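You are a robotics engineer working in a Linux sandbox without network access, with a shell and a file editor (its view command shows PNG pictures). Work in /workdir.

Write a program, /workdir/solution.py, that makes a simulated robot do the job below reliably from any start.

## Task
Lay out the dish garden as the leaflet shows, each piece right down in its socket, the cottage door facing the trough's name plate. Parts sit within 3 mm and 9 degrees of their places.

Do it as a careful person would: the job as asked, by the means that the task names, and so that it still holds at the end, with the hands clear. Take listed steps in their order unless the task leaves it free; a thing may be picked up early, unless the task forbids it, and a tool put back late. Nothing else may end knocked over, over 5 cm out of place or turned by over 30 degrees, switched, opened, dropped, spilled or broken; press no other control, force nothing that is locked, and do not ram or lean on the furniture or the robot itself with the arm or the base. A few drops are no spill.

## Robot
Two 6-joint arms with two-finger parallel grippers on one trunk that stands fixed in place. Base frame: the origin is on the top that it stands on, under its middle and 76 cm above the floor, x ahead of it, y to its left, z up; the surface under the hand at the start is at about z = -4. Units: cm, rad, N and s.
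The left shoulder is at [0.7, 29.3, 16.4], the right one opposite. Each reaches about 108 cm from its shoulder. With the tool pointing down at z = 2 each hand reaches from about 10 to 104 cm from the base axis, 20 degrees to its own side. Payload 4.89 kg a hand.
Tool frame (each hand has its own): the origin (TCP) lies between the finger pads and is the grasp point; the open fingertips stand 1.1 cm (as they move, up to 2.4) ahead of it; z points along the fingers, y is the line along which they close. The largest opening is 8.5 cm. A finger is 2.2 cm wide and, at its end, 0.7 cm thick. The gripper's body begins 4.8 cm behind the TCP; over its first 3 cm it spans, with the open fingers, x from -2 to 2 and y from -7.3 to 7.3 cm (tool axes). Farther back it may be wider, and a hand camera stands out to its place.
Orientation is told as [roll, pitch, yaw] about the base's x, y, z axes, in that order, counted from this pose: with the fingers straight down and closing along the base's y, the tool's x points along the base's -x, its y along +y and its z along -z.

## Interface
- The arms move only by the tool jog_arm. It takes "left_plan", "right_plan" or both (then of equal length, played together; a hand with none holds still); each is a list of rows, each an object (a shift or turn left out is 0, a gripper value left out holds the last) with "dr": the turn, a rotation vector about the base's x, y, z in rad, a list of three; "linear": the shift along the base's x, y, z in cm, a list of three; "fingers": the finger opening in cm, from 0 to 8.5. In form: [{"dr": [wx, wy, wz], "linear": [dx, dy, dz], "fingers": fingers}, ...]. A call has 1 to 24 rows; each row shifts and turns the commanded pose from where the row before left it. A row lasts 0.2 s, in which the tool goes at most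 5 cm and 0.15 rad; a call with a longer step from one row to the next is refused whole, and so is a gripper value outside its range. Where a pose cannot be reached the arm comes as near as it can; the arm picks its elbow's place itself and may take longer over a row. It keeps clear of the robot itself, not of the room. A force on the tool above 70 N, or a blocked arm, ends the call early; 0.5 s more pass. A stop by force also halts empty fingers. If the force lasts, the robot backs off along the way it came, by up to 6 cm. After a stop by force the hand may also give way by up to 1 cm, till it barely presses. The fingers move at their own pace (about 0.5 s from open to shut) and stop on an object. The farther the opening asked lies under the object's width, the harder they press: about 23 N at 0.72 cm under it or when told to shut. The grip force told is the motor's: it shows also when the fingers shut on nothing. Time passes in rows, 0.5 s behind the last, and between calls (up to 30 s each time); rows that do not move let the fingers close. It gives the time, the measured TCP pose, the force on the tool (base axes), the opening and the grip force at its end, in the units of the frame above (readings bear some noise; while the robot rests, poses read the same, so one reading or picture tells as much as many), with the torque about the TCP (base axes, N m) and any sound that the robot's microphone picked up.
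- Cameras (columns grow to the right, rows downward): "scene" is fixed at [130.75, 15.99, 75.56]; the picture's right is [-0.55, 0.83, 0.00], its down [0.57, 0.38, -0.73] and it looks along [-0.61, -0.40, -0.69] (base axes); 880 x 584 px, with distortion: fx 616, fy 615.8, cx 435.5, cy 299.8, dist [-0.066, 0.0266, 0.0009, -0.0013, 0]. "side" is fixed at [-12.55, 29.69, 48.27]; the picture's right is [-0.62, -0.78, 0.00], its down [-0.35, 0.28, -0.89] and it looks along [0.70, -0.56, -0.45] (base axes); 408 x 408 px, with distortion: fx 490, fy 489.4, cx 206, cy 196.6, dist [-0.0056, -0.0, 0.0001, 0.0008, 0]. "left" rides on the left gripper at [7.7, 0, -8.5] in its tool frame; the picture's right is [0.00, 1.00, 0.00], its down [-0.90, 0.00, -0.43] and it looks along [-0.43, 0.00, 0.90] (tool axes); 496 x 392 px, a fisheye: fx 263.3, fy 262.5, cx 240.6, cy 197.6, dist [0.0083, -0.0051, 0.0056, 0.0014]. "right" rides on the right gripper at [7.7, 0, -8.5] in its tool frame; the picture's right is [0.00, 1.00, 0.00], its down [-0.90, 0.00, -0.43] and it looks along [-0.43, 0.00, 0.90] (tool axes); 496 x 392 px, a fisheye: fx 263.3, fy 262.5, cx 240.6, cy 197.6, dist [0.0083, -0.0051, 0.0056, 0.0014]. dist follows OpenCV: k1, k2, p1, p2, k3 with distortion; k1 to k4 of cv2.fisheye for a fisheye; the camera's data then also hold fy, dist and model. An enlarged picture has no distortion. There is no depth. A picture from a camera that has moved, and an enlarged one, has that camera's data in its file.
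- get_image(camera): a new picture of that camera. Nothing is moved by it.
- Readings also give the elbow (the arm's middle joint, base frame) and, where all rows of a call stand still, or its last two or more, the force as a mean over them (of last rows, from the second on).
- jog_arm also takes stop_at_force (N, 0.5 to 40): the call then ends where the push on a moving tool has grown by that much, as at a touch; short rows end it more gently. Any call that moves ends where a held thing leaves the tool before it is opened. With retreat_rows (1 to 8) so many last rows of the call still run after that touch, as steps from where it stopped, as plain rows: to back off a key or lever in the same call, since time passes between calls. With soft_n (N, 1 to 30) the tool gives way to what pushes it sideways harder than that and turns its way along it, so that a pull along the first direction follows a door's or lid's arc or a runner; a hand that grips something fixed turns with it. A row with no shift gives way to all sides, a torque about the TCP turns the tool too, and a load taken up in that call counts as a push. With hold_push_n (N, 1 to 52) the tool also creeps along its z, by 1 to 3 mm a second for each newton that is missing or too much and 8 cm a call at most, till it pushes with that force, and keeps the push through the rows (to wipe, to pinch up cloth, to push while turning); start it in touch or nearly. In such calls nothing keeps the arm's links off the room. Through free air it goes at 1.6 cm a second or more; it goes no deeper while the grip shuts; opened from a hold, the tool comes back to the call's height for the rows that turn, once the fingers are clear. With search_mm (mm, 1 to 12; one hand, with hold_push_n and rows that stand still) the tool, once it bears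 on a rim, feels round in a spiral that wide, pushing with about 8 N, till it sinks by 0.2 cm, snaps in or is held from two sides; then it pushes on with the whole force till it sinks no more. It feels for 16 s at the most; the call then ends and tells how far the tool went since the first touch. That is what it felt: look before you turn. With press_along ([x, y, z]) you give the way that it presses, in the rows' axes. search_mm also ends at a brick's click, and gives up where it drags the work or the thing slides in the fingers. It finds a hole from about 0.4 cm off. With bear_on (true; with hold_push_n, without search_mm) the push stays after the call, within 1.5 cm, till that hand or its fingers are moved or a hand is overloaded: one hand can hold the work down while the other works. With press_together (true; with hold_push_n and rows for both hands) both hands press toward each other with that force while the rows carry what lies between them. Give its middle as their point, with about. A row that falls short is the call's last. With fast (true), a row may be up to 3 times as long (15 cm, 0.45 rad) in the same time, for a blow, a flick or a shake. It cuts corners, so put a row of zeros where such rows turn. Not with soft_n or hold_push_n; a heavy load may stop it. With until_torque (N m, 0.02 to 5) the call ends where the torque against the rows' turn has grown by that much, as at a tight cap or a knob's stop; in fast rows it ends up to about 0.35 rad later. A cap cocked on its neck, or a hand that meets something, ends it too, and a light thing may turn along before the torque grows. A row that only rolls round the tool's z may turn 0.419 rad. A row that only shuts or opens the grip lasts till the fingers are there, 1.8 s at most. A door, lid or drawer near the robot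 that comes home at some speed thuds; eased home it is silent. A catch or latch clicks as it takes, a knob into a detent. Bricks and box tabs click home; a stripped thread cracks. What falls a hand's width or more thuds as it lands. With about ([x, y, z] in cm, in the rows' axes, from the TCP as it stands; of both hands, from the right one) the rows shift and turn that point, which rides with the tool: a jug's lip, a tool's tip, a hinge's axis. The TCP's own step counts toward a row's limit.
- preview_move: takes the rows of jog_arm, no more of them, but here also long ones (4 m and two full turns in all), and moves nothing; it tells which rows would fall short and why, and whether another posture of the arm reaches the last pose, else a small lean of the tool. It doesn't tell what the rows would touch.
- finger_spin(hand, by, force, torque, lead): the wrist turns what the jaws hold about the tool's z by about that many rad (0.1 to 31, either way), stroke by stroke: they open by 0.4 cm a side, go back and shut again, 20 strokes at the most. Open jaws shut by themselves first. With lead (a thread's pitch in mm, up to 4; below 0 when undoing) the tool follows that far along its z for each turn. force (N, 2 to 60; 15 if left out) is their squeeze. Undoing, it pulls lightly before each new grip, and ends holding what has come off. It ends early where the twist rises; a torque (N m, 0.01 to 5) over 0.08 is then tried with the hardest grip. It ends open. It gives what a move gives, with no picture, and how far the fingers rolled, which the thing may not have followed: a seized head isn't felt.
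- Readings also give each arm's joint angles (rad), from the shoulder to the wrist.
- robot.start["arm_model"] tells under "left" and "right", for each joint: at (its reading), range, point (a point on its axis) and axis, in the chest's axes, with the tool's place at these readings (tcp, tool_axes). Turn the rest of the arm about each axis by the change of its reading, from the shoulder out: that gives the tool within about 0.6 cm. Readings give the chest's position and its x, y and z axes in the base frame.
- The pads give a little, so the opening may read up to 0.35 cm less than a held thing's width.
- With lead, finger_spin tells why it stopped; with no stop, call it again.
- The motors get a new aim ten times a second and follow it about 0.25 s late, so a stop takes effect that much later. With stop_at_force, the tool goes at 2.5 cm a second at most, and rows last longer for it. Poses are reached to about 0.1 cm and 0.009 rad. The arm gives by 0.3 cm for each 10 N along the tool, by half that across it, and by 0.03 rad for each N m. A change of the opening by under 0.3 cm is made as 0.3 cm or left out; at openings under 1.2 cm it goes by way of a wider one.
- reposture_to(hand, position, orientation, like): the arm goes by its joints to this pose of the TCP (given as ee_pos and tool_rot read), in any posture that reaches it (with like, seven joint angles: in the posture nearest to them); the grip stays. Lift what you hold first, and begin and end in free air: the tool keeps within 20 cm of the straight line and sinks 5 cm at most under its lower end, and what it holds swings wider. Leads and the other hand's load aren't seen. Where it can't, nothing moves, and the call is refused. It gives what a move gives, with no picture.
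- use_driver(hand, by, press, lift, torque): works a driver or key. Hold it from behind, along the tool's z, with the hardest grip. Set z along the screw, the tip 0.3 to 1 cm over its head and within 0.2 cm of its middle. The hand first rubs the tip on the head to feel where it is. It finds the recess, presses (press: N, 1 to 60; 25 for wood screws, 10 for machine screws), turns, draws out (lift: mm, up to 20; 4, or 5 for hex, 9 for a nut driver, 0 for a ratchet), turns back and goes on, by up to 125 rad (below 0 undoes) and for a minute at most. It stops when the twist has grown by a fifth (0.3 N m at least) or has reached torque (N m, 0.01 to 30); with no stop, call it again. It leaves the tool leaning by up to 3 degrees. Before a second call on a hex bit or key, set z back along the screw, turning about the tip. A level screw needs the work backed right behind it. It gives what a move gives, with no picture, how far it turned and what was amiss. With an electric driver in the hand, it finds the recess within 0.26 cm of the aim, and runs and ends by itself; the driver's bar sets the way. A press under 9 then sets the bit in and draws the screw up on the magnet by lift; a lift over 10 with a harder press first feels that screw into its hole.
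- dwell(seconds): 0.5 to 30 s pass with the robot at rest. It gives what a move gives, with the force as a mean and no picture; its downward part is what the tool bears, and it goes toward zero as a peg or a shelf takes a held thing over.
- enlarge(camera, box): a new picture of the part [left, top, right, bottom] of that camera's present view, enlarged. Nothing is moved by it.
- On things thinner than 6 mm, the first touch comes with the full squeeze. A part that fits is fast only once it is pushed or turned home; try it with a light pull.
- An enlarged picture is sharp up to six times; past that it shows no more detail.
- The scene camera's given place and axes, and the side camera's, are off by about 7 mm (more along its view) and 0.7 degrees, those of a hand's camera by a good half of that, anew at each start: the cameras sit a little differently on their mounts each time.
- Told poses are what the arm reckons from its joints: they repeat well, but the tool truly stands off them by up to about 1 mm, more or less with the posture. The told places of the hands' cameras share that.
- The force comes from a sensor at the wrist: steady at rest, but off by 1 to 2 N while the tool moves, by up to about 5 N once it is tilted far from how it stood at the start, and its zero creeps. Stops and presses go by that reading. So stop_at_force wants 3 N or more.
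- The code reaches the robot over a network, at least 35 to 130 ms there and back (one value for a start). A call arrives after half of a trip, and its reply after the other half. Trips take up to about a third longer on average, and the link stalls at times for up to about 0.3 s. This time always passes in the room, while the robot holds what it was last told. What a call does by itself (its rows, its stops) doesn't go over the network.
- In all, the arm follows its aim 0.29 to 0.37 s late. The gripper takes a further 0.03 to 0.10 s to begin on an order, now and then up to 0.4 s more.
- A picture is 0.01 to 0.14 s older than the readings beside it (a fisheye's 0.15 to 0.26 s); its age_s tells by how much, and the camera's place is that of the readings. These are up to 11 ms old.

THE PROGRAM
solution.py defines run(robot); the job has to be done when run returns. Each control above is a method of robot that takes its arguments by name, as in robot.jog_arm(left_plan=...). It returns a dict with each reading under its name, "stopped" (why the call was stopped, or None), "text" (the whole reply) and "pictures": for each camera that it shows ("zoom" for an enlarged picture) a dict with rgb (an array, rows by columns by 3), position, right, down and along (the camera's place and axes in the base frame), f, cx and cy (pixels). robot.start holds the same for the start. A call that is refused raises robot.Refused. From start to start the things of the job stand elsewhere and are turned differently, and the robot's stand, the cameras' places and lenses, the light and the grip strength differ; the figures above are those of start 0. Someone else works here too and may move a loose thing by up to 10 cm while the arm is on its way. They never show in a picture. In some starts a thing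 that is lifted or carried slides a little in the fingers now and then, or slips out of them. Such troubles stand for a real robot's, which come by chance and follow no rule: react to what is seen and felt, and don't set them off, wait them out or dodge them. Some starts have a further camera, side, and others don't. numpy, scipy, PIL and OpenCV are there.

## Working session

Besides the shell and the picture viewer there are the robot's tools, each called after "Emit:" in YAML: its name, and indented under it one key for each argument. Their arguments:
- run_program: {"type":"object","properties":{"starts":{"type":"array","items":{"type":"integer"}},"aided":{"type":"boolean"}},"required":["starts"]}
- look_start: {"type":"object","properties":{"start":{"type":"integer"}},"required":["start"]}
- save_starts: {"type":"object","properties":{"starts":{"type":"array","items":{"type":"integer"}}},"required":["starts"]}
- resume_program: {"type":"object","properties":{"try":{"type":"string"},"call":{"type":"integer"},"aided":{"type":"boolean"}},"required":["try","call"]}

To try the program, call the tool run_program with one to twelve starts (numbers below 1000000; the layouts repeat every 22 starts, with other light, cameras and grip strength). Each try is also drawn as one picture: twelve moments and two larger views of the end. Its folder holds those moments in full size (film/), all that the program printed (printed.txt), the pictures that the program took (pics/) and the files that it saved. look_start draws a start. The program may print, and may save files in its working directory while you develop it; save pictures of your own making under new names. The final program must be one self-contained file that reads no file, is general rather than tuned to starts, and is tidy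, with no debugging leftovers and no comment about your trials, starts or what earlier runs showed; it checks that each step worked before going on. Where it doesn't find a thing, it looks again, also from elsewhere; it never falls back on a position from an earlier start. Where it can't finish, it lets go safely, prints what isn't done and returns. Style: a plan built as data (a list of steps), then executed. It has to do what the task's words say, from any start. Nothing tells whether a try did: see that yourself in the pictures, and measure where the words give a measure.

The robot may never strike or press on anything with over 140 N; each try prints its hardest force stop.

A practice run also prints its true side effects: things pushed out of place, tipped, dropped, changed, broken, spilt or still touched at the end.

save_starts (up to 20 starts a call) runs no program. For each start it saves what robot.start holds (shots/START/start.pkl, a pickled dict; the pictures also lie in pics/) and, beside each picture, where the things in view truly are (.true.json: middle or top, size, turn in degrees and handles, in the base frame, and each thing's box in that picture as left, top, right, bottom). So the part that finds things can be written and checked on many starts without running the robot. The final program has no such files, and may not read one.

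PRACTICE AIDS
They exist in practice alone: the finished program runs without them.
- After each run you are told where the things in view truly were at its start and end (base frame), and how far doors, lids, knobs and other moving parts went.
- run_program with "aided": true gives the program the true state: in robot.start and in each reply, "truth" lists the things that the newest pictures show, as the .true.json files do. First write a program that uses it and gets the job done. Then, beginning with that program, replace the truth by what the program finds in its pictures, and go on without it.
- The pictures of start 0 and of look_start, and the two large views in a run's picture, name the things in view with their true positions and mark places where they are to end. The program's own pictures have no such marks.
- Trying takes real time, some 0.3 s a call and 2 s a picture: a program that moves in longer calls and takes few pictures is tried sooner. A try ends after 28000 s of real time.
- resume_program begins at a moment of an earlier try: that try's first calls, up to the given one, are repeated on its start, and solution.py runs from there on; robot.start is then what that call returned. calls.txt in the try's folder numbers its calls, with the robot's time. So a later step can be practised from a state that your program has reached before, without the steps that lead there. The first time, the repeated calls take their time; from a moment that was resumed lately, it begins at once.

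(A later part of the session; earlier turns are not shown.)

```bash
cd /workdir && cat src/a_geometry.py src/b_arm.py src/c_space.py
```

```text
"""Lays out the dish garden as its leaflet shows, with two arms and their cameras.

Lengths are in cm and angles in rad. A pose is a 4 x 4 matrix in the base frame.
"""
from collections import namedtuple
from dataclasses import dataclass, field, replace
from functools import cached_property, lru_cache
from itertools import islice

import cv2
import numpy as np
from scipy.optimize import least_squares
from scipy.spatial import ConvexHull
from scipy.spatial.transform import Rotation

cv2.setNumThreads(1)

# ---------------------------------------------------------------- poses and solids

X, Y, Z = np.eye(3)
DEG = np.pi / 180


def unit(v):
    v = np.asarray(v, float)
    return v / np.maximum(np.linalg.norm(v, axis=-1, keepdims=True), 1e-12)


def spin(vector):
    """Rotation matrices of rotation vectors."""
    return Rotation.from_rotvec(vector).as_matrix()


def turn_of(matrix):
    """Rotation vectors of rotation matrices."""
    return Rotation.from_matrix(matrix).as_rotvec()


def angle_between(a, b):
    return np.arccos(np.clip(np.sum(unit(a) * unit(b), axis=-1), -1, 1))


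def swing(a, b):
    """The shortest rotation that takes direction a to direction b."""
    axis = np.cross(a, b)
    if np.linalg.norm(axis) < 1e-9:
        axis = np.cross(a, X if abs(a[0]) < 0.9 else Y)
    return spin(unit(axis) * angle_between(a, b))


def pose(at=(0, 0, 0), rotation=np.eye(3)):
    at, rotation = np.asarray(at, float), np.asarray(rotation, float)
    out = np.zeros(np.broadcast_shapes(at.shape[:-1], rotation.shape[:-2]) + (4, 4))
    out[..., :3, :3], out[..., :3, 3], out[..., 3, 3] = rotation, at, 1
    return out


def inv(frame):
    back = np.swapaxes(frame[..., :3, :3], -1, -2)
    return pose(-(back @ frame[..., :3, 3:])[..., 0], back)


def carry(frame, points):
    """Points of a frame (or of a stack of frames) in the frame's parent."""
    points = np.asarray(points, float)
    if points.ndim == 1:
        return frame[..., :3, :3] @ points + frame[..., :3, 3]
    return points @ np.swapaxes(frame[..., :3, :3], -1, -2) + frame[..., None, :3, 3]


def shifted(frame, by):
    out = frame.copy()
    out[..., :3, 3] += by
    return out


def nudged(frame, twist):
    """The frame shifted by twist[:3] and turned about its origin by twist[3:], in parent axes."""
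    return pose(frame[:3, 3] + twist[:3], spin(twist[3:]) @ frame[:3, :3])


def between(a, b, shares):
    """Poses on the straight way from a to b."""
    shares = np.asarray(shares, float)[:, None]
    turn = turn_of(b[:3, :3] @ a[:3, :3].T)
    return pose(a[:3, 3] + shares * (b[:3, 3] - a[:3, 3]), spin(shares * turn) @ a[:3, :3])


def apart(a, b):
    """Distance and angle between two poses."""
    return np.linalg.norm(a[:3, 3] - b[:3, 3]), np.linalg.norm(turn_of(a[:3, :3] @ b[:3, :3].T))


Solid = namedtuple("Solid", "frame half rounding")


def block(xs, ys, zs, frame=np.eye(4)):
    low, high = np.array([xs, ys, zs], float).T
    return Solid(frame @ pose((low + high) / 2), (high - low) / 2, 0.0)


def drum(radius, zs, at=(0, 0)):
    middle = pose([*at, (zs[0] + zs[1]) / 2])
    return Solid(middle, np.array([radius, radius, (zs[1] - zs[0]) / 2]), radius)


def placed(solids, frame):
    return [solid._replace(frame=frame @ solid.frame) for solid in solids]


def distance_to(solids, points, within=6.0):
    """Signed distance from each point to the nearest solid, capped at `within`."""
    flat = points.reshape(-1, 3).astype(np.float32)
    best = np.full(len(flat), within, np.float32)
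    for frame, half, rounding in solids:
        extent = np.abs(frame[:3, :3]) @ half + within
        near = np.flatnonzero(np.abs(flat[:, 2] - frame[2, 3]) < extent[2])
        for axis in (1, 0):
            near = near[np.abs(flat[near, axis] - frame[axis, 3]) < extent[axis]]
        if len(near):
            x, y, z = (np.abs((flat[near] - frame[:3, 3]) @ frame[:3, :3]) - half).T
            side = corner_distance(x + rounding, y + rounding) - rounding
            best[near] = np.minimum(best[near], corner_distance(side, z))
    return best.reshape(points.shape[:-1])


def corner_distance(a, b):
    return np.hypot(np.maximum(a, 0), np.maximum(b, 0)) + np.minimum(np.maximum(a, b), 0)
# ---------------------------------------------------------------- the arms and hands

SIDES = ("right", "left")
MIRROR = {"right": np.eye(4), "left": np.diag([1.0, -1, 1, 1])}
TOOL_DOWN = np.diag([-1.0, 1, -1])
SHOULDER = np.array([6.0, -42.0, 16.41])
UPPER_ARM, FOREARM, WRIST_OFFSET, WRIST_LINK, HAND_LENGTH = 42.5, 39.2, 13.4, 10.0, 24.2
JOINT_LOW = np.array([-1.2, -1.0, 0.10, -1.05, 0.40, -3.02])
JOINT_HIGH = np.array([1.7, 1.80, 2.768, 4.60, 2.74, 3.02])
JOINT_WEIGHT = np.array([70.0, 70, 45, 25, 25, 9])
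CAMERA_IN_TOOL = pose([7.686, 0, -8.472], spin(-0.4449 * Y) @ spin(np.pi / 2 * Z))
WIDEST = 8.5


def link_frames(q):
    """Frames of turret, upper arm, forearm, wrist and tool of the right arm at joints q (n x 6)."""
    pan, lift, elbow, pitch, lean, roll = np.atleast_2d(q).T[..., None]
    turret = pose(SHOULDER, spin(pan * Z))
    upper = turret @ pose(rotation=spin(lift * Y))
    fore = upper @ pose([0, 0, UPPER_ARM], spin(elbow * Y))
    wrist = fore @ pose([0, WRIST_OFFSET, FOREARM], spin(-pitch * Y))
    flange = wrist @ pose([WRIST_LINK, 0, 0], spin((np.pi / 2 - lean) * X) @ spin(-roll * Z))
    return turret, upper, fore, wrist, flange @ pose([0, 0, -HAND_LENGTH], TOOL_DOWN)


def tool_at(side, q):
    return MIRROR[side] @ link_frames(q)[-1] @ MIRROR[side]


def joints_for(side, tools):
    """Joints that put the tool at these poses with the elbow up, and which poses are in reach."""
    tools = MIRROR[side] @ np.reshape(tools, (-1, 4, 4)) @ MIRROR[side]
    axes = tools[:, :3, :3] @ TOOL_DOWN
    x, y, z = (tools[:, :3, 3] + HAND_LENGTH * axes[:, :, 2] - SHOULDER).T
    out = np.sqrt(np.maximum(x * x + y * y - WRIST_OFFSET ** 2, 0))
    pan = np.arctan2(y, x) - np.arctan2(WRIST_OFFSET, out)
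    axes = spin(-pan[:, None] * Z) @ axes
    lean = np.arccos(np.clip(-axes[:, 1, 2], -1, 1))
    slope = np.arctan2(axes[:, 0, 2], axes[:, 2, 2])
    roll = -np.arctan2(axes[:, 1, 0], axes[:, 1, 1])
    r, z = out - WRIST_LINK * np.cos(slope), z + WRIST_LINK * np.sin(slope)
    bend = (r * r + z * z - UPPER_ARM ** 2 - FOREARM ** 2) / (2 * UPPER_ARM * FOREARM)
    elbow = np.arccos(np.clip(bend, -1, 1))
    lift = np.arctan2(r, z) - np.arctan2(FOREARM * np.sin(elbow), UPPER_ARM + FOREARM * np.cos(elbow))
    q = np.stack([pan, lift, elbow, lift + elbow - slope, lean, roll], axis=1)
    return q, (out > 8) & np.all((q > JOINT_LOW) & (q < JOINT_HIGH), axis=1)


def chain(a, b, count):
    """Balls (x, y, z, radius) in a row."""
    return np.linspace(a, b, count)


LINK_BALLS = (
    chain([0, 0, -10, 7], [0, 0, 1.5, 6.5], 3),
    np.vstack([chain([0, 8, 0, 6.2], [0, 16, 0, 6.2], 3), chain([0, 13.8, 7, 5.8], [0, 13.8, 36, 5.6], 7),
               chain([0, 8, 42.5, 6.2], [0, 16, 42.5, 6.2], 3)]),
    np.vstack([chain([0, 0.7, 0, 5.9], [0, 0.7, 9, 5.7], 4), chain([0, 0.7, 13, 5.3], [0, 0.7, 35, 4.4], 7),
               chain([0, -1.8, 39.2, 4.3], [0, 6, 39.2, 4.3], 3)]),
    np.vstack([chain([-2.8, 0, 0, 4.4], [6, 0, 0, 4.2], 4), [[0, -4, 0, 4.2]]]),
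    chain([0, 0, -26.2, 4.4], [0, 0, -12.5, 4.1], 6),
)
BODY_BALLS = np.vstack([
    chain([0, -2.1, -7.4, 2.3], [0, 2.1, -7.4, 2.3], 3), [[0, 0, -6.3, 2.1]],
    [[x, y, -10.6, 1.5] for x, y in 2.5 * np.c_[np.cos(np.arange(8) * np.pi / 4), np.sin(np.arange(8) * np.pi / 4)]],
    [[-4.8, y, z, 1.35] for y in (-0.95, 0.95) for z in (-9.1, -11.3)],
    [[x, y, z, 1.0] for y in (-0.75, 0.75) for x, z in ((8.3, -8.9), (9.3, -10.3), (7.1, -9.5), (7.8, -11.1))],
    [[5.3, 0, -11.6, 1.2]],
])


def fingertip(opening):
    """How far the fingertips stand ahead of the TCP."""
    return np.sqrt(5.75 ** 2 - (opening / 2 - 0.57) ** 2) - 3.3


def finger_balls(opening):
    """Both fingers as balls: small ones along the edges of the pads, larger ones for the linkage."""
    face, tip = opening / 2, fingertip(opening)
    edge = [(x, tip - 0.1) for x in (-1.0, -0.5, 0, 0.5, 1.0)]
    edge += [(x, tip - back) for x in (-1.0, 1.0) for back in (0.7, 1.4, 2.2, 3.0, 3.7)]
    balls = [[x, face + y, z, 0.1] for x, z in edge for y in (0.1, 0.6)]
    balls += [[x, face + 1.0, tip - back, 0.4] for x in (-0.4, 0.4) for back in (1.0, 1.8, 2.6, 3.4)]
    for x in (-0.85, 0.85):
        balls += chain([x, face + 0.75, tip - 4.5, 0.75], [1.4 * x, 1.4, -7.6, 0.8], 4).tolist()
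        balls += chain([x, face + 2.55, tip - 5.1, 0.8], [x, 6.0, -6.9 - 0.2 * opening, 0.85], 4).tolist()
    balls = np.array(balls)
    return np.vstack([balls, balls * [1, -1, 1, 1]])


def hand_balls(opening):
    return np.vstack([finger_balls(opening), BODY_BALLS])


def coarse_hand_balls(opening):
    """A few balls that enclose the hand, for travel."""
    face, tip = opening / 2, fingertip(opening)
    finger = np.array([[0, face + 0.6, tip - 0.9, 1.5], [0, face + 0.6, tip - 2.8, 1.5],
                       [0, face + 1.7, tip - 4.9, 2.1], [0, 5.0, -7.3, 2.7]])
    body = [[0, 0, -7.8, 3.6], [-4.5, 0, -10.2, 3.0], [8.1, 0, -9.9, 2.4]]
    return np.vstack([finger, finger * [1, -1, 1, 1], body])


def arm_balls(side, q, extra=np.zeros((0, 4))):
    """Centres (n x balls x 3) and radii of an arm, followed by further balls that ride on the tool."""
    frames = link_frames(q)
    parts = [carry(MIRROR[side] @ frame, balls[:, :3]) for frame, balls in zip(frames, LINK_BALLS)]
    parts.append(carry(MIRROR[side] @ frames[-1] @ MIRROR[side], extra[:, :3]))
    return np.concatenate(parts, axis=1), np.concatenate([balls[:, 3] for balls in LINK_BALLS + (extra,)])


LINK_START = np.cumsum([0] + [len(balls) for balls in LINK_BALLS])
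MAST = [block((-2, 2), (-2, 2), (0, 120)), block((-5, 6), (-5, 5), (0, 13))]


def ball_gaps(centres, radii, others, other_radii):
    """Smallest gap between two sets of balls, for each of n postures."""
    square = (np.sum(centres ** 2, -1)[..., None] + np.sum(others ** 2, -1)[..., None, :]
              - 2 * centres @ np.swapaxes(others, -1, -2))
    return (np.sqrt(np.maximum(square, 0)) - radii[:, None] - other_radii).min(axis=(-1, -2))
# ---------------------------------------------------------------- the room and ways through it

# The furniture is given in the trough's frame: its origin lies under the trough's middle at
# z = 0, and its y points to the name plate.
TABLE_Z, BOARD_Z, MOSS_Z = -4.0, -2.8, 0.6
TABLE_X, TABLE_Y = (-58.4, 32.1), (-37.0, 43.4)
BOARD_X, BOARD_Y = (-52.2, 26.5), (-15.9, 15.9)
TROUGH_X, TROUGH_Y, TROUGH_TOP = (-13.9, 13.9), (-9.4, 9.4), 1.0
FURNITURE = {
    "wall": block((-230, 170), (-70, -37.0), (-80, 200)),
    "low shelf": block((-49.4, 42), (-70, -15.33), (55.3, 150)),
    "high shelf": block((-230, -48.8), (-70, -15.53), (66.8, 150)),
    "bracket": block((-1.3, 1.3), (-4, 19.3), (0, 12), pose([-85.1, -34.73, 51.8], spin(0.641 * X))),
    "bracket strap": block((-86.4, -83.8), (-70, -17.33), (64.5, 70)),
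    "robot's table": block((-140, -60.7), (-35, 120), (-80, 0)),
    "things behind the robot": block((-140, -91), (-35, 120), (0, 28)),
    "counter": block((34.5, 100), (-40, 26), (-80, 10.7)),
    "things on the counter": block((37, 100), (-40, 30), (5, 17)),
    "leaflet": block((-33.3, 8.8), (0, 30.5), (0, 8), pose([0, -15.9, -4], spin(2.085 * X))),
    "leaflet stand": block((-33.3, 8.8), (-37, -23.6), (-4, 9)),
}
CLUTTER_TOP = 3.6
CLUTTER = block(TABLE_X, TABLE_Y, (-80, CLUTTER_TOP))
# The right elbow passes under the wall bracket only folded and swung toward the wall.
ELBOW_GATE = np.array([
    [-0.25, -0.60, 2.70, 2.75, 1.2, 0], [-0.52, -0.40, 2.76, 3.30, 1.0, 0], [-0.63, -0.29, 2.76, 3.75, 1.0, 0],
    [-0.65, -0.20, 2.76, 3.85, 1.0, 0], [-0.56, -0.11, 2.76, 3.85, 1.0, 0], [-0.30, 0.00, 2.70, 3.70, 1.0, 0],
    [0.15, 0.08, 2.35, 2.75, 1.3, 0],
])
RESTS = {"right": np.array([0.9, 0.4, 0.7, 1.6, 1.57, 0]), "left": np.array([-0.6, -0.2, 2.0, 1.8, 1.57, 0])}
MARGIN, ARM_MARGIN = 0.7, 3.0


class Space:
    """Knows what stands where, and finds joint paths that keep clear of it."""

    def __init__(self, trough):
        self.trough = trough
        self.postures = {}
        self.riding = {side: coarse_hand_balls(WIDEST) for side in SIDES}
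        self.tall = []
        self.random = np.random.default_rng(0)

    def furniture(self):
        return placed(FURNITURE.values(), self.trough) + MAST

    def link_room(self, side, q, count=LINK_START[4]):
        """Room to spare between an arm's first `count` balls and all that stands about, and between hand and arm."""
        centres, radii = arm_balls(side, q, self.riding[side])
        first, hand, own = LINK_START[1], LINK_START[4] + 2, LINK_START[2] + 9
        solids = self.furniture() + placed([CLUTTER], self.trough) + self.tall
        gaps = distance_to(solids, centres[:, first:count], 5.0 + radii.max()) - radii[first:count]
        to_itself = ball_gaps(centres[:, hand:], radii[hand:], centres[:, :own], radii[:own])
        return np.minimum(gaps.min(1) - MARGIN, to_itself - 2 * MARGIN)

    def mate_room(self, side, q, mate_posture):
        mate = mate_of(side)
        return ball_gaps(*arm_balls(side, q, self.riding[side]), *arm_balls(mate, mate_posture, self.riding[mate])) - ARM_MARGIN

    def travel_room(self, side, q):
        """Room to spare for a whole arm and its load, which travel above all that is on the table."""
        return np.minimum(self.link_room(side, q, None), self.mate_room(side, q, self.postures[mate_of(side)]))

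    def is_open(self, side, a, b, allowance=()):
        """Whether the straight joint move from a to b is clear.

        `allowance` lists (posture, lack) pairs: postures that are short of room already, from which
        the arm may move off as long as that gets no worse.
        """
        q = np.linspace(a, b, 2 + int(joint_distance(a, b) / 1.5))
        for part in (q[::5], q):
            room = self.travel_room(side, part)
            need = np.zeros(len(part))
            for posture, lack in allowance:
                need = np.minimum(need, lack - 0.1 + 0.04 * joint_distance(part, posture))
            if np.any(room < need) or np.any(wrist_reach(part) < 7):
                return False
        return True

    def route(self, side, goal, effort=400):
        """Joint postures from the present one to the goal, joined by clear straight moves, or None."""
        start = self.postures[side]
        allowance = [(q, self.travel_room(side, q)[0]) for q in (start, goal)]
        allowance = [(q, lack) for q, lack in allowance if lack < 0]

        def is_open(a, b):
            return self.is_open(side, a, b, allowance)

        if is_open(start, goal):
            return [start, goal]
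        path = self._swing_out(start, goal, is_open) or self._search(start, goal, is_open, effort)
        return path and self._shorten(path, is_open)

    @staticmethod
    def _swing_out(start, goal, is_open):
        """Paths of the usual shapes: raise the hand, swing the turret out, then stretch or fold."""
        for rise in (0.0, 0.12):
            lifted = [q + rise * np.array([0, -0.3, -1, -1.3, 0, 0]) for q in (start, goal)]
            for pan in (start[0], goal[0], 0.55, 0.75, 0.95):
                swung = [np.r_[pan, q[1:]] for q in lifted]
                path = [start, lifted[0], *swung, lifted[1], goal]
                if all(in_limits(q) for q in path[1:-1]) and all(is_open(a, b) for a, b in zip(path, path[1:])):
                    return path
        return None

    def _search(self, start, goal, is_open, effort):
        """Grows a tree of clear moves from each end until the two meet."""
        trees = [[start], [goal]], [[-1], [-1]]
        for attempt in range(effort):
            mine = attempt % 2
            aim = start + (goal - start) * self.random.uniform() + self.random.normal(size=6) * [.4, .25, .35, .5, .3, .3]
            aim = np.clip(aim, JOINT_LOW, JOINT_HIGH)
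            for which in (mine, 1 - mine):
                nodes, parents = trees[0][which], trees[1][which]
                nearest = int(np.argmin(joint_distance(np.array(nodes), aim)))
                span = max(joint_distance(nodes[nearest], aim), 1e-6)
                reach = [share for share in (1.0, 12 / span, 4 / span) if share <= 1]
                tip = next((q for q in (nodes[nearest] + share * (aim - nodes[nearest]) for share in reach)
                            if is_open(nodes[nearest], q)), None)
                if tip is None:
                    break
                nodes.append(tip)
                parents.append(nearest)
                if which != mine and np.allclose(tip, aim):
                    halves = [self._branch(trees[0][k], trees[1][k]) for k in (0, 1)]
                    return halves[0][::-1] + halves[1][1:]
                aim = tip
        return None

    @staticmethod
    def _branch(nodes, parents):
        branch, index = [], len(nodes) - 1
        while index >= 0:
            branch.append(nodes[index])
            index = parents[index]
        return branch

    @staticmethod
    def _shorten(path, is_open):
        short, index = [path[0]], 0
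        while index < len(path) - 1:
            index = next(k for k in range(len(path) - 1, index, -1) if k == index + 1 or is_open(path[index], path[k]))
            short.append(path[index])
        return short


def mate_of(side):
    return SIDES[1 - SIDES.index(side)]


def joint_distance(a, b):
    """Roughly how far the arm's parts travel between two postures."""
    return np.linalg.norm((a - b) * JOINT_WEIGHT, axis=-1)


def in_limits(q):
    return bool(np.all((q > JOINT_LOW) & (q < JOINT_HIGH)))


def wrist_reach(q):
    """How far the wrist stands out from the turret; near zero the turret's angle is undefined."""
    lift, bend = q[..., 1], q[..., 1] + q[..., 2]
    return UPPER_ARM * np.sin(lift) + FOREARM * np.sin(bend) + WRIST_LINK * np.cos(bend - q[..., 3])


def tool_attitudes(yaws, tilts, headings):
    """Tool axes for every yaw, with the fingers leaning by every tilt toward every heading."""
    leans = [np.zeros(3)] + [tilt * np.array([np.sin(h), -np.cos(h), 0]) for tilt in tilts for h in headings]
    return (spin(leans)[:, None] @ spin(np.outer(yaws, Z))[None] @ TOOL_DOWN).reshape(-1, 3, 3)


VIEW_ATTITUDES = tool_attitudes(np.arange(-165, 180, 30) * DEG, np.array([20, 40, 55]) * DEG, np.arange(0, 360, 45) * DEG)
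VIEW_RAYS = unit([[np.tan(side), -np.tan(up), 1] for side in (-0.35, 0, 0.35) for up in (0.12, 0.42)])


def viewing_postures(space, side, target, direction, distance):
    """Clear postures in which the hand camera sees the target from about that direction, best first."""
    rays = carry(pose(rotation=CAMERA_IN_TOOL[:3, :3]), VIEW_RAYS)
    target_in_tool = CAMERA_IN_TOOL[:3, 3] + distance * rays
    axes = np.repeat(VIEW_ATTITUDES, len(rays), axis=0)
    offsets = np.tile(target_in_tool, (len(VIEW_ATTITUDES), 1))
    tools = pose(target - (axes @ offsets[..., None])[..., 0], axes)
    q, reachable = joints_for(side, tools)
    eyes = carry(tools, CAMERA_IN_TOOL[:3, 3])
    miss = angle_between(eyes - target, direction)
    cost = miss + joint_distance(q, space.postures[side]) / 250
    order = np.flatnonzero(reachable & (miss < 0.6))
    order = order[np.argsort(cost[order])]
    for first in range(0, len(order), 40):
        batch = order[first:first + 40]
        for index in batch[space.link_room(side, q[batch], None) > 0.4]:
            sight = np.linspace(eyes[index], target, 16)[:-2]
            if distance_to(space.furniture(), sight).min() > 1.0:
                yield q[index]
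```

```bash
cd /workdir && cat src/d_paints.py src/e_shapes.py src/f_sight.py
```

```text
# ---------------------------------------------------------------- colours

SHADE_FLOOR = 4.0
BOARD_COLOUR = np.array([5.09, 0.20, -0.36])
NEUTRAL = np.array([0.02, -0.08])
# Log brightness, redness and blueness of each paint once the board has its own colour, then how
# far its strength and its hue stray. What "leaves" look like is left open.
PAINTS = {
    "wood": (4.7, 0.25, -0.41, 0.075, 0.04), "leaves": (4.0, 0.0, -0.5, 1.0, 1.0),
    "moss": (4.3, -0.19, -0.96, 0.25, 0.10), "ring": (5.3, 0.10, -0.28, 0.08, 0.05),
    "glaze": (4.5, -0.10, 0.05, 0.20, 0.15),
    "plaster": (5.1, 0.10, -0.20, 0.06, 0.03), "recess": (4.8, 0.11, -0.22, 0.05, 0.03),
    "white": (5.1, 0.11, -0.19, 0.07, 0.03), "stem": (4.8, 0.16, -0.24, 0.07, 0.025),
    "stone": (4.4, 0.09, -0.17, 0.065, 0.03), "slate": (4.2, 0.04, -0.17, 0.055, 0.03),
    "bore": (3.4, 0.07, -0.15, 0.08, 0.06), "blue": (4.25, -0.16, 0.29, 0.22, 0.12),
    "amber": (4.6, 0.26, -0.83, 0.16, 0.06), "panes": (4.3, 0.27, -0.85, 0.55, 0.08),
    "brick": (4.5, 0.79, -0.36, 0.11, 0.05), "flue": (3.65, 0.74, -0.28, 0.16, 0.06),
    "clay": (4.65, 0.64, -0.54, 0.10, 0.05), "red": (4.15, 1.42, -0.33, 0.40, 0.15),
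    "yellow": (4.45, 0.30, -1.95, 0.75, 0.10), "timber": (4.0, 0.48, -0.47, 0.11, 0.055),
    "water": (3.1, -0.28, 0.17, 0.25, 0.10), "deck": (4.6, 0.41, -0.52, 0.09, 0.035),
    "rail": (4.2, 0.96, -0.47, 0.22, 0.16), "soil": (3.55, 0.52, -0.55, 0.14, 0.07),
    "straw": (4.45, 0.48, -1.13, 0.18, 0.05), "lime": (3.95, -0.47, -1.23, 0.17, 0.10),
    "pink": (4.25, 0.84, 0.15, 0.13, 0.11), "teal": (4.2, -0.84, -0.11, 0.24, 0.08),
}
PAINT_NAMES = list(PAINTS)
PAINT_TABLE = np.array(list(PAINTS.values()), np.float32)
WOOD, LEAVES, NOTHING = 0, 1, -1
BRIGHTNESS_SPREAD = 0.5


def colours_of(rgb):
    """Log brightness, and how much more red and more blue there is than green."""
    red, green, blue = np.moveaxis(np.log(rgb + SHADE_FLOOR), -1, 0)
    return np.stack([(red + green + blue) / 3, red - green, blue - green], axis=-1)


def paint_density(colours, paints):
    """The density of these paints at these colours, and their highest density."""
    light, red, blue, strength, hue = np.moveaxis(PAINT_TABLE[paints], -1, 0)
    way = unit(np.stack([red, blue], axis=-1) - NEUTRAL).astype(np.float32)
    off_red, off_blue = colours[..., 1] - red, colours[..., 2] - blue
    square = (((colours[..., 0] - light) / BRIGHTNESS_SPREAD) ** 2
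              + ((off_red * way[..., 0] + off_blue * way[..., 1]) / strength) ** 2
              + ((off_blue * way[..., 0] - off_red * way[..., 1]) / hue) ** 2)
    return np.exp(-square / 2) / (strength * hue), 1 / (strength * hue)


def likeness(colours, paints):
    """From 0 to 1, how sure it is that these colours are these paints rather than wood or anything else."""
    density, peak = paint_density(colours, paints)
    rival = np.where(np.asarray(paints) == WOOD, 0, paint_density(colours, WOOD)[0])
    return density / (density + rival + 0.01 * peak)
# ---------------------------------------------------------------- shapes

Part = namedtuple("Part", "paint corners")


def lathe(paint, profile, at=(0, 0), sides=24):
    """A convex part turned about an upright axis; the profile lists (radius, z)."""
    angles = np.arange(sides) * 2 * np.pi / sides
    return Part(paint, np.array([[at[0] + r * np.cos(a), at[1] + r * np.sin(a), z] for r, z in profile for a in angles]))


def stack(paint, profile, at=(0, 0)):
    """A convex part through level rectangles; the profile lists (half length, half width, z)."""
    return Part(paint, np.array([[at[0] + i * x, at[1] + j * y, z] for x, y, z in profile for i in (-1, 1) for j in (-1, 1)]))


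def cuboid(paint, xs, ys, zs):
    return Part(paint, np.array([[x, y, z] for x in xs for y in ys for z in zs], float))


def arch(paint, half_span, ys, zs, rise, segments=6):
    """A bowed beam along x, as a row of convex parts; zs are its bottom and top at the ends."""
    xs = np.linspace(-half_span, half_span, segments + 1)
    return [Part(paint, np.array([[x, y, z + rise * (1 - (x / half_span) ** 2)] for x in ends for y in ys for z in zs]))
            for ends in zip(xs, xs[1:])]


class Shape:
    """A rigid thing made of painted convex parts."""

    def __init__(self, parts):
        self.parts = parts
        self.corners = np.vstack([part.corners for part in parts])
        planes, ends, faces, first = [], [], [], 0
        for part in parts:
            hull = ConvexHull(part.corners)
            planes.append(hull.equations[np.unique(hull.equations.round(4) + 0.0, axis=0, return_index=True)[1]])
            face, corner = np.nonzero(hull.neighbors > np.arange(len(hull.neighbors))[:, None])
            pair = np.stack([hull.equations[face], hull.equations[hull.neighbors[face, corner]]], axis=1)
            bent = np.sum(pair[:, 0, :3] * pair[:, 1, :3], axis=1) < 0.9999
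            ends.append(first + hull.simplices[face[:, None], (corner[:, None] + [1, 2]) % 3][bent])
            faces.append(pair[bent])
            first += len(part.corners)
        self.planes = np.vstack(planes).astype(np.float32)
        self.bounds = np.cumsum([0] + [len(group) for group in planes])
        self.ends, self.faces = np.vstack(ends), np.vstack(faces)
        self.sharp = np.sum(self.faces[:, 0, :3] * self.faces[:, 1, :3], axis=1) < np.cos(0.45)
        self.paints = np.array([PAINT_NAMES.index(part.paint) for part in parts] + [NOTHING])
        self.middle = (self.corners.min(0) + self.corners.max(0)) / 2
        self.radius = np.linalg.norm(self.corners - self.middle, axis=1).max()

    def cast(self, origin, rays, swell=0.0):
        """How far each ray goes till it meets the shape, and the part that it meets (-1 for none)."""
        slope = self.planes[:, :3] @ rays.T.astype(np.float32)
        slope[slope == 0] = 1e-9
        reach = (swell - self.planes[:, 3] - self.planes[:, :3] @ origin).astype(np.float32)[:, None] / slope
        enters, leaves = np.where(slope < 0, reach, 0), np.where(slope > 0, reach, np.inf)
        spans = list(zip(self.bounds, self.bounds[1:]))
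        enter = np.array([enters[a:b].max(0) for a, b in spans])
        enter[enter >= np.array([leaves[a:b].min(0) for a, b in spans])] = np.inf
        depth = enter.min(0)
        return depth, np.where(np.isfinite(depth), enter.argmin(0), -1)

    def normals(self, points, parts):
        """Outward normals at points on the surface of these parts."""
        heights = points @ self.planes[:, :3].T + self.planes[:, 3]
        index = np.arange(len(self.planes))
        own = (index >= self.bounds[parts, None]) & (index < self.bounds[parts + 1, None])
        return self.planes[np.where(own, heights, -np.inf).argmax(1), :3]

    def distance(self, points):
        """About the signed distance of points from the shape; never more than the true one."""
        heights = self.planes[:, :3] @ points.reshape(-1, 3).T.astype(np.float32) + self.planes[:, 3:]
        nearest = np.min([heights[a:b].max(0) for a, b in zip(self.bounds, self.bounds[1:])], axis=0)
        return nearest.reshape(points.shape[:-1])

    def outline(self, eye, spacing):
        """Points on the creases and contours that face the eye, and the directions of their edges."""
        facing = self.faces[..., :3] @ eye + self.faces[..., 3] > 0
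        ends = self.corners[self.ends[np.where(self.sharp, facing.any(1), facing[:, 0] != facing[:, 1])]]
        spans = ends[:, 1] - ends[:, 0]
        total = np.cumsum(np.linalg.norm(spans, axis=1))
        along = np.arange(spacing / 2, total[-1], spacing)
        which = np.searchsorted(total, along)
        return ends[which, 1] - (total[which] - along)[:, None] * unit(spans[which]), unit(spans[which])
# ---------------------------------------------------------------- pictures and fitting shapes to them

@dataclass
class Camera:
    """How a camera really sits on its mount, its colour cast, and how far (cm) its pictures may still be off."""
    name: str
    slack: float
    mount: np.ndarray = field(default_factory=lambda: np.eye(4))
    cast: np.ndarray = field(default_factory=lambda: np.zeros(3, np.float32))


@dataclass
class View:
    """An undistorted picture, with the place of its camera and the things that may hide others in it."""
    camera: Camera
    rgb: np.ndarray
    told: np.ndarray
    focal: float
    centre: np.ndarray
    blockers: list = field(default_factory=list)

    @classmethod
    def of(cls, camera, picture, blockers=()):
        axes = Rotation.from_matrix(np.column_stack([picture[key] for key in ("right", "down", "along")]))
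        return cls(camera, np.ascontiguousarray(picture["rgb"]), pose(picture["position"], axes.as_matrix()),
                   float(picture["f"]), np.array([picture["cx"], picture["cy"]], float) - 0.5, list(blockers))

    @property
    def eye(self):
        return self.told @ self.camera.mount

    def behind(self, blockers):
        return replace(self, blockers=self.blockers + list(blockers))

    def project(self, points):
        """Pixels and depths of points."""
        local = carry(inv(self.eye), points)
        depth = np.maximum(local[..., 2], 1e-3)
        return local[..., :2] / depth[..., None] * self.focal + self.centre, depth

    def rays(self, pixels):
        flat = (np.asarray(pixels, float) - self.centre) / self.focal
        return unit(np.concatenate([flat, np.ones(flat.shape[:-1] + (1,))], axis=-1)) @ self.eye[:3, :3].T

    def holds(self, pixels, border=2):
        return np.all((pixels > border) & (pixels < np.array(self.rgb.shape[1::-1]) - 1 - border), axis=-1)

    def sample(self, pixels, blur=0.0):
        """The picture at a grid of pixels, smoothed over about `blur` pixels."""
        size = 2 * int(blur / 2) + 1
        rgb = cv2.blur(self.rgb, (size, size)) if size > 1 else self.rgb
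        pixels = pixels.astype(np.float32)
        return cv2.remap(rgb, pixels[..., 0], pixels[..., 1], cv2.INTER_LINEAR,
                         borderMode=cv2.BORDER_REPLICATE).astype(np.float32)

    def colours(self, rgb):
        return colours_of(rgb) - self.camera.cast

    def open_range(self, points):
        """How far the view reaches toward each point before a blocker ends it; 0 outside the picture."""
        flat, eye = points.reshape(-1, 3), self.eye[:3, 3]
        ranges, rays = np.where(self.holds(self.project(flat)[0]), np.inf, 0), unit(flat - eye)
        for shape, frame in self.blockers:
            middle = carry(frame, shape.middle) - eye
            close = np.flatnonzero((ranges > 0) & (middle @ middle - (rays @ middle) ** 2 < (shape.radius + 0.3) ** 2))
            for batch in np.array_split(close, -(-len(close) // 4000)) if len(close) else ():
                depth, _ = shape.cast(carry(inv(frame), eye), rays[batch] @ frame[:3, :3], swell=0.06)
                ranges[batch] = np.minimum(ranges[batch], depth)
        return ranges.reshape(points.shape[:-1])

    def shows(self, points):
        return self.open_range(points) > np.linalg.norm(points - self.eye[:3, 3], axis=-1) - 0.2

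    def sharpness(self, point):
        """Pixels to a cm at a point."""
        return self.focal / self.project(point)[1]


Edges = namedtuple("Edges", "points pixels normals paints scale")
# An edge found in a picture is a plane through the camera, in which a point of the shape should lie.
Match = namedtuple("Match", "points normals heights weights")


def visible_edges(shape, frame, view, spacing):
    """Spots where the view should show an edge of the shape, with the paints on both sides."""
    eye = carry(inv(frame), view.eye[:3, 3])
    points, tangents = shape.outline(eye, spacing)
    ranges, rays = np.linalg.norm(points - eye, axis=1), unit(points - eye)
    across = np.cross(rays, tangents)
    keep = (np.linalg.norm(across, axis=1) > 0.25) & view.shows(carry(frame, points))
    keep[keep] = shape.cast(eye, rays[keep], swell=-0.02)[0] > ranges[keep] - 0.05
    points, tangents, across = points[keep], tangents[keep], unit(across[keep])
    sides = []
    for sign in (-1, 1):
        rays = unit(points + sign * 0.04 * across - eye)
        reach, parts = shape.cast(eye, rays)
        reach = np.minimum(reach, 1e3)
        sides.append((shape.paints[parts], reach, shape.normals(eye + reach[:, None] * rays, parts)))
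    (paint_a, reach_a, normal_a), (paint_b, reach_b, normal_b) = sides
    crease = (np.abs(reach_a - reach_b) > 0.5) | (np.sum(normal_a * normal_b, axis=1) < 0.85)
    real = ((paint_a != paint_b) | (paint_a != NOTHING) & crease) & (paint_a != LEAVES) & (paint_b != LEAVES)
    pixels, depths = view.project(carry(frame, points))
    normals = unit((view.project(carry(frame, points + 0.01 * tangents))[0] - pixels)[:, ::-1] * [1, -1])
    normals *= np.sign(np.sum(normals * (view.project(carry(frame, points + 0.01 * across))[0] - pixels), axis=1))[:, None]
    found = Edges(points, pixels, normals, np.column_stack([paint_a, paint_b]), view.focal / depths)
    return Edges(*(values[real] for values in found))


def fitting_paints(paints, before, after):
    """How well the colours on both sides of possible edges suit the paints expected there."""
    fit = 1.0
    for own, other, colours in ((paints[:, :1], paints[:, 1:], before), (paints[:, 1:], paints[:, :1], after)):
        like = likeness(colours, np.where(own == NOTHING, other, own))
        fit = fit * np.where(own == NOTHING, 1 - 0.6 * like, 0.2 + 0.8 * like)
    return fit


def match_edges(view, edges, reach):
    """Looks across each expected edge, up to `reach` cm each way, for a step between the right paints."""
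    count, side = 12, 3
    if not len(edges.points):
        return Match(edges.points, edges.points, np.zeros(0), np.zeros(0))
    step = np.maximum(reach * edges.scale / count, 0.8)
    offsets = np.arange(-count - side, count + side + 1) * step[:, None]
    lines = edges.pixels[:, None] + offsets[..., None] * edges.normals[:, None]
    along = np.maximum(0.035 * edges.scale, 1.0)[:, None] * edges.normals[:, ::-1] * [1, -1]
    rgb = sum(view.sample(lines + k * along[:, None]) for k in (-1, 0, 1)) / 3
    ahead, behind = rgb[:, side + 1:1 - side], rgb[:, side - 1:-1 - side]
    change = 2 * (ahead - behind) / (ahead + behind + 4 * SHADE_FLOOR)
    light = change.mean(-1, keepdims=True)
    strength = np.sqrt(light[..., 0] ** 2 + 3 * np.sum((change - light) ** 2, -1))
    colours = view.colours(rgb)
    score = strength / (strength + 0.15) * fitting_paints(edges.paints, colours[:, :-2 * side], colours[:, 2 * side:])
    score *= np.exp(-0.5 * (offsets[:, side:-side] / (0.8 * reach * edges.scale[:, None] + 1)) ** 2)
    peak = (strength[:, 1:-1] >= strength[:, :-2]) & (strength[:, 1:-1] >= strength[:, 2:])
    best = 1 + np.argmax(score[:, 1:-1] * peak, axis=1)
    rows = np.arange(len(best))
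    low, top, high = (strength[rows, best + k] for k in (-1, 0, 1))
    offset = (best - count + np.clip((high - low) / (2 * (2 * top - low - high) + 1e-6), -0.5, 0.5)) * step
    weights = np.clip(score[rows, best] * peak[rows, best - 1] / 0.3, 0, 1) * (top > 0.04)
    found = edges.pixels + offset[:, None] * edges.normals
    normals = unit(np.cross(view.rays(found - along), view.rays(found + along)))
    return Match(edges.points, normals, normals @ view.eye[:3, 3], weights)


def misses(match, frame, shift=0.0):
    """How far each spot lies from the edge matched to it."""
    return np.sum(match.normals * (carry(frame, match.points) + shift), axis=1) - match.heights


Fit = namedtuple("Fit", "frame shifts")
EDGE_SPACING, EDGE_NOISE = 0.2, 0.07


def refine(shape, fit, views, prior, reaches=(0.6, 0.35, 0.2, 0.12), slacks=None):
    """Moves a shape till its edges lie on those in the views, each of which may be off by its slack.

    `prior` gives, for a pose, a vector of how unlikely it is, in standard deviations.
    """
    frame, shifts = fit.frame, np.array(fit.shifts, float)
    slacks = np.repeat(slacks or [view.camera.slack for view in views], 3)
    size = 6 + 3 * len(views)
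    for reach in reaches:
        matches = [match_edges(view, visible_edges(shape, shifted(frame, shift), view, EDGE_SPACING), reach)
                   for view, shift in zip(views, shifts)]
        for _ in range(3):
            doubt = prior(frame)
            slopes = np.zeros((len(doubt), size))
            slopes[:, :6] = np.array([prior(nudged(frame, twist)) - doubt for twist in 1e-4 * np.eye(6)]).T / 1e-4
            normal = slopes.T @ slopes + np.diag(np.r_[np.full(6, 0.1), slacks ** -2.0])
            pull = slopes.T @ doubt + np.r_[np.zeros(6), shifts.ravel() / slacks ** 2]
            for index, match in enumerate(matches):
                miss = misses(match, frame, shifts[index])
                slopes = np.zeros((len(miss), size))
                slopes[:, :3] = slopes[:, 6 + 3 * index:9 + 3 * index] = match.normals
                slopes[:, 3:6] = np.cross(match.points @ frame[:3, :3].T, match.normals)
                weighted = slopes.T * match.weights / (1 + (3 * miss / reach) ** 2) / (EDGE_NOISE + reach / 4) ** 2
                normal, pull = normal + weighted @ slopes, pull + weighted @ miss
            step = -np.linalg.solve(normal, pull)
            frame, shifts = nudged(frame, step[:6]), shifts + step[6:].reshape(-1, 3)
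    return Fit(frame, shifts)


def near(frame, shift_spread, turn_spread, axes=np.eye(3), about=np.zeros(3)):
    """A prior: the pose is close to this one, with spreads along and round these axes at a point of its own."""
    def prior(other):
        shift = (carry(other, about) - carry(frame, about)) @ axes
        return np.r_[shift / shift_spread, turn_of(other[:3, :3] @ frame[:3, :3].T) @ axes / turn_spread]
    return prior


class Patch:
    """A small square of a view, taken across the line of sight to a spot."""

    def __init__(self, view, spot, half, cell):
        self.spot, self.cell, self.eye = spot, cell, view.eye[:3, 3]
        self.sight, self.range = unit(spot - self.eye), np.linalg.norm(spot - self.eye)
        right = unit(np.cross(view.eye[:3, 1], self.sight))
        self.axes = np.array([right, np.cross(self.sight, right)])
        points = self.grid(half)
        self.colours = view.colours(view.sample(view.project(points)[0], cell * view.sharpness(spot)))
        self.open_range = view.open_range(points)
        self.shown = np.float32(self.open_range > self.range - 2.0)
        self.maps = {}

    def grid(self, half):
        steps = np.arange(-int(half / self.cell), int(half / self.cell) + 1) * self.cell
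        return self.spot + np.stack(np.meshgrid(steps, steps), axis=-1) @ self.axes

    def cells(self, points):
        """Column and row offsets from the middle cell at which points are seen."""
        rays = points - self.eye
        return rays @ self.axes.T * (self.range / (rays @ self.sight))[..., None] / self.cell

    def like(self, paint):
        if paint not in self.maps:
            self.maps[paint] = np.float32(likeness(self.colours, paint))
        return self.maps[paint]

    def paints(self, shape, rotation):
        """The depths and paints that a shape would show with its middle at the spot."""
        rays = unit(self.grid(shape.radius + 0.5) - self.eye)
        depths, parts = shape.cast(shape.middle + (self.eye - self.spot) @ rotation, rays.reshape(-1, 3) @ rotation)
        return depths.reshape(rays.shape[:2]), shape.paints[parts].reshape(rays.shape[:2])

    def sketch(self, shape, rotation):
        """Those depths, and for each paint its cells and the ones just outside the shape beside them."""
        depths, paints = self.paints(shape, rotation)
        kernel = np.ones((2 * int(0.45 / self.cell) + 1,) * 2, np.uint8)
        outside = (cv2.dilate(np.uint8(paints == LEAVES), kernel, iterations=2) == 0) & (paints == NOTHING)
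        areas = {paint: paints == paint for paint in np.unique(paints[paints > LEAVES])}
        return depths, [(paint, own, (cv2.dilate(np.uint8(own), kernel) > 0) & outside) for paint, own in areas.items()]

    def scores(self, shape, rotation):
        """For each place of the shape's middle: how well its paints agree, and what share of it is in sight."""
        depths, areas = self.sketch(shape, rotation)
        inside = sum((own for _, own, _ in areas), np.zeros(depths.shape, np.float32))
        shown = cv2.matchTemplate(self.shown, inside, cv2.TM_CCORR)
        agreed = sum(cv2.matchTemplate(self.like(paint) * self.shown, np.float32(own) - around, cv2.TM_CCORR)
                     for paint, own, around in areas)
        return agreed / np.maximum(shown, 0.3 * inside.sum() + 1), shown / (inside.sum() + 1)


def agreement(shape, frame, view):
    """From 0 to 1, how well a view bears out the paints and edges of a shape; and how much that view counts."""
    middle = carry(frame, shape.middle)
    patch = Patch(view, middle, shape.radius + 0.5, 0.12)
    depths, areas = patch.sketch(shape, frame[:3, :3])
    shown, behind = patch.open_range > depths - 0.2, patch.open_range > patch.range + 1.0
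    seen = sum(np.sum(own & shown) for _, own, _ in areas)
    if seen < 20:
        return 0.0, 0.0
    paints = sum(patch.like(paint)[own & shown].sum() - 0.5 * patch.like(paint)[around & behind].sum()
                 for paint, own, around in areas) / seen
    match = match_edges(view, visible_edges(shape, frame, view, EDGE_SPACING), 0.15)
    close = match.weights * np.exp(-0.5 * (misses(match, frame) / (0.06 + 0.8 / view.sharpness(middle))) ** 2)
    share = seen / np.isfinite(depths).sum()
    return (max(paints, 0) + close.sum() / max(len(close), 1)) / 2, share * min(np.sqrt(view.sharpness(middle) / 40), 1)


def quality(shape, fit, views):
    """The agreement of all views together; it sinks where they hardly show the shape."""
    agreed, counts = np.array([agreement(shape, shifted(fit.frame, shift), view)
                               for view, shift in zip(views, fit.shifts)]).T
    strain = max(np.linalg.norm(shift) / view.camera.slack for view, shift in zip(views, fit.shifts))
    return agreed @ counts / max(counts.sum(), 0.3) - 0.02 * max(strain - 3, 0)
```

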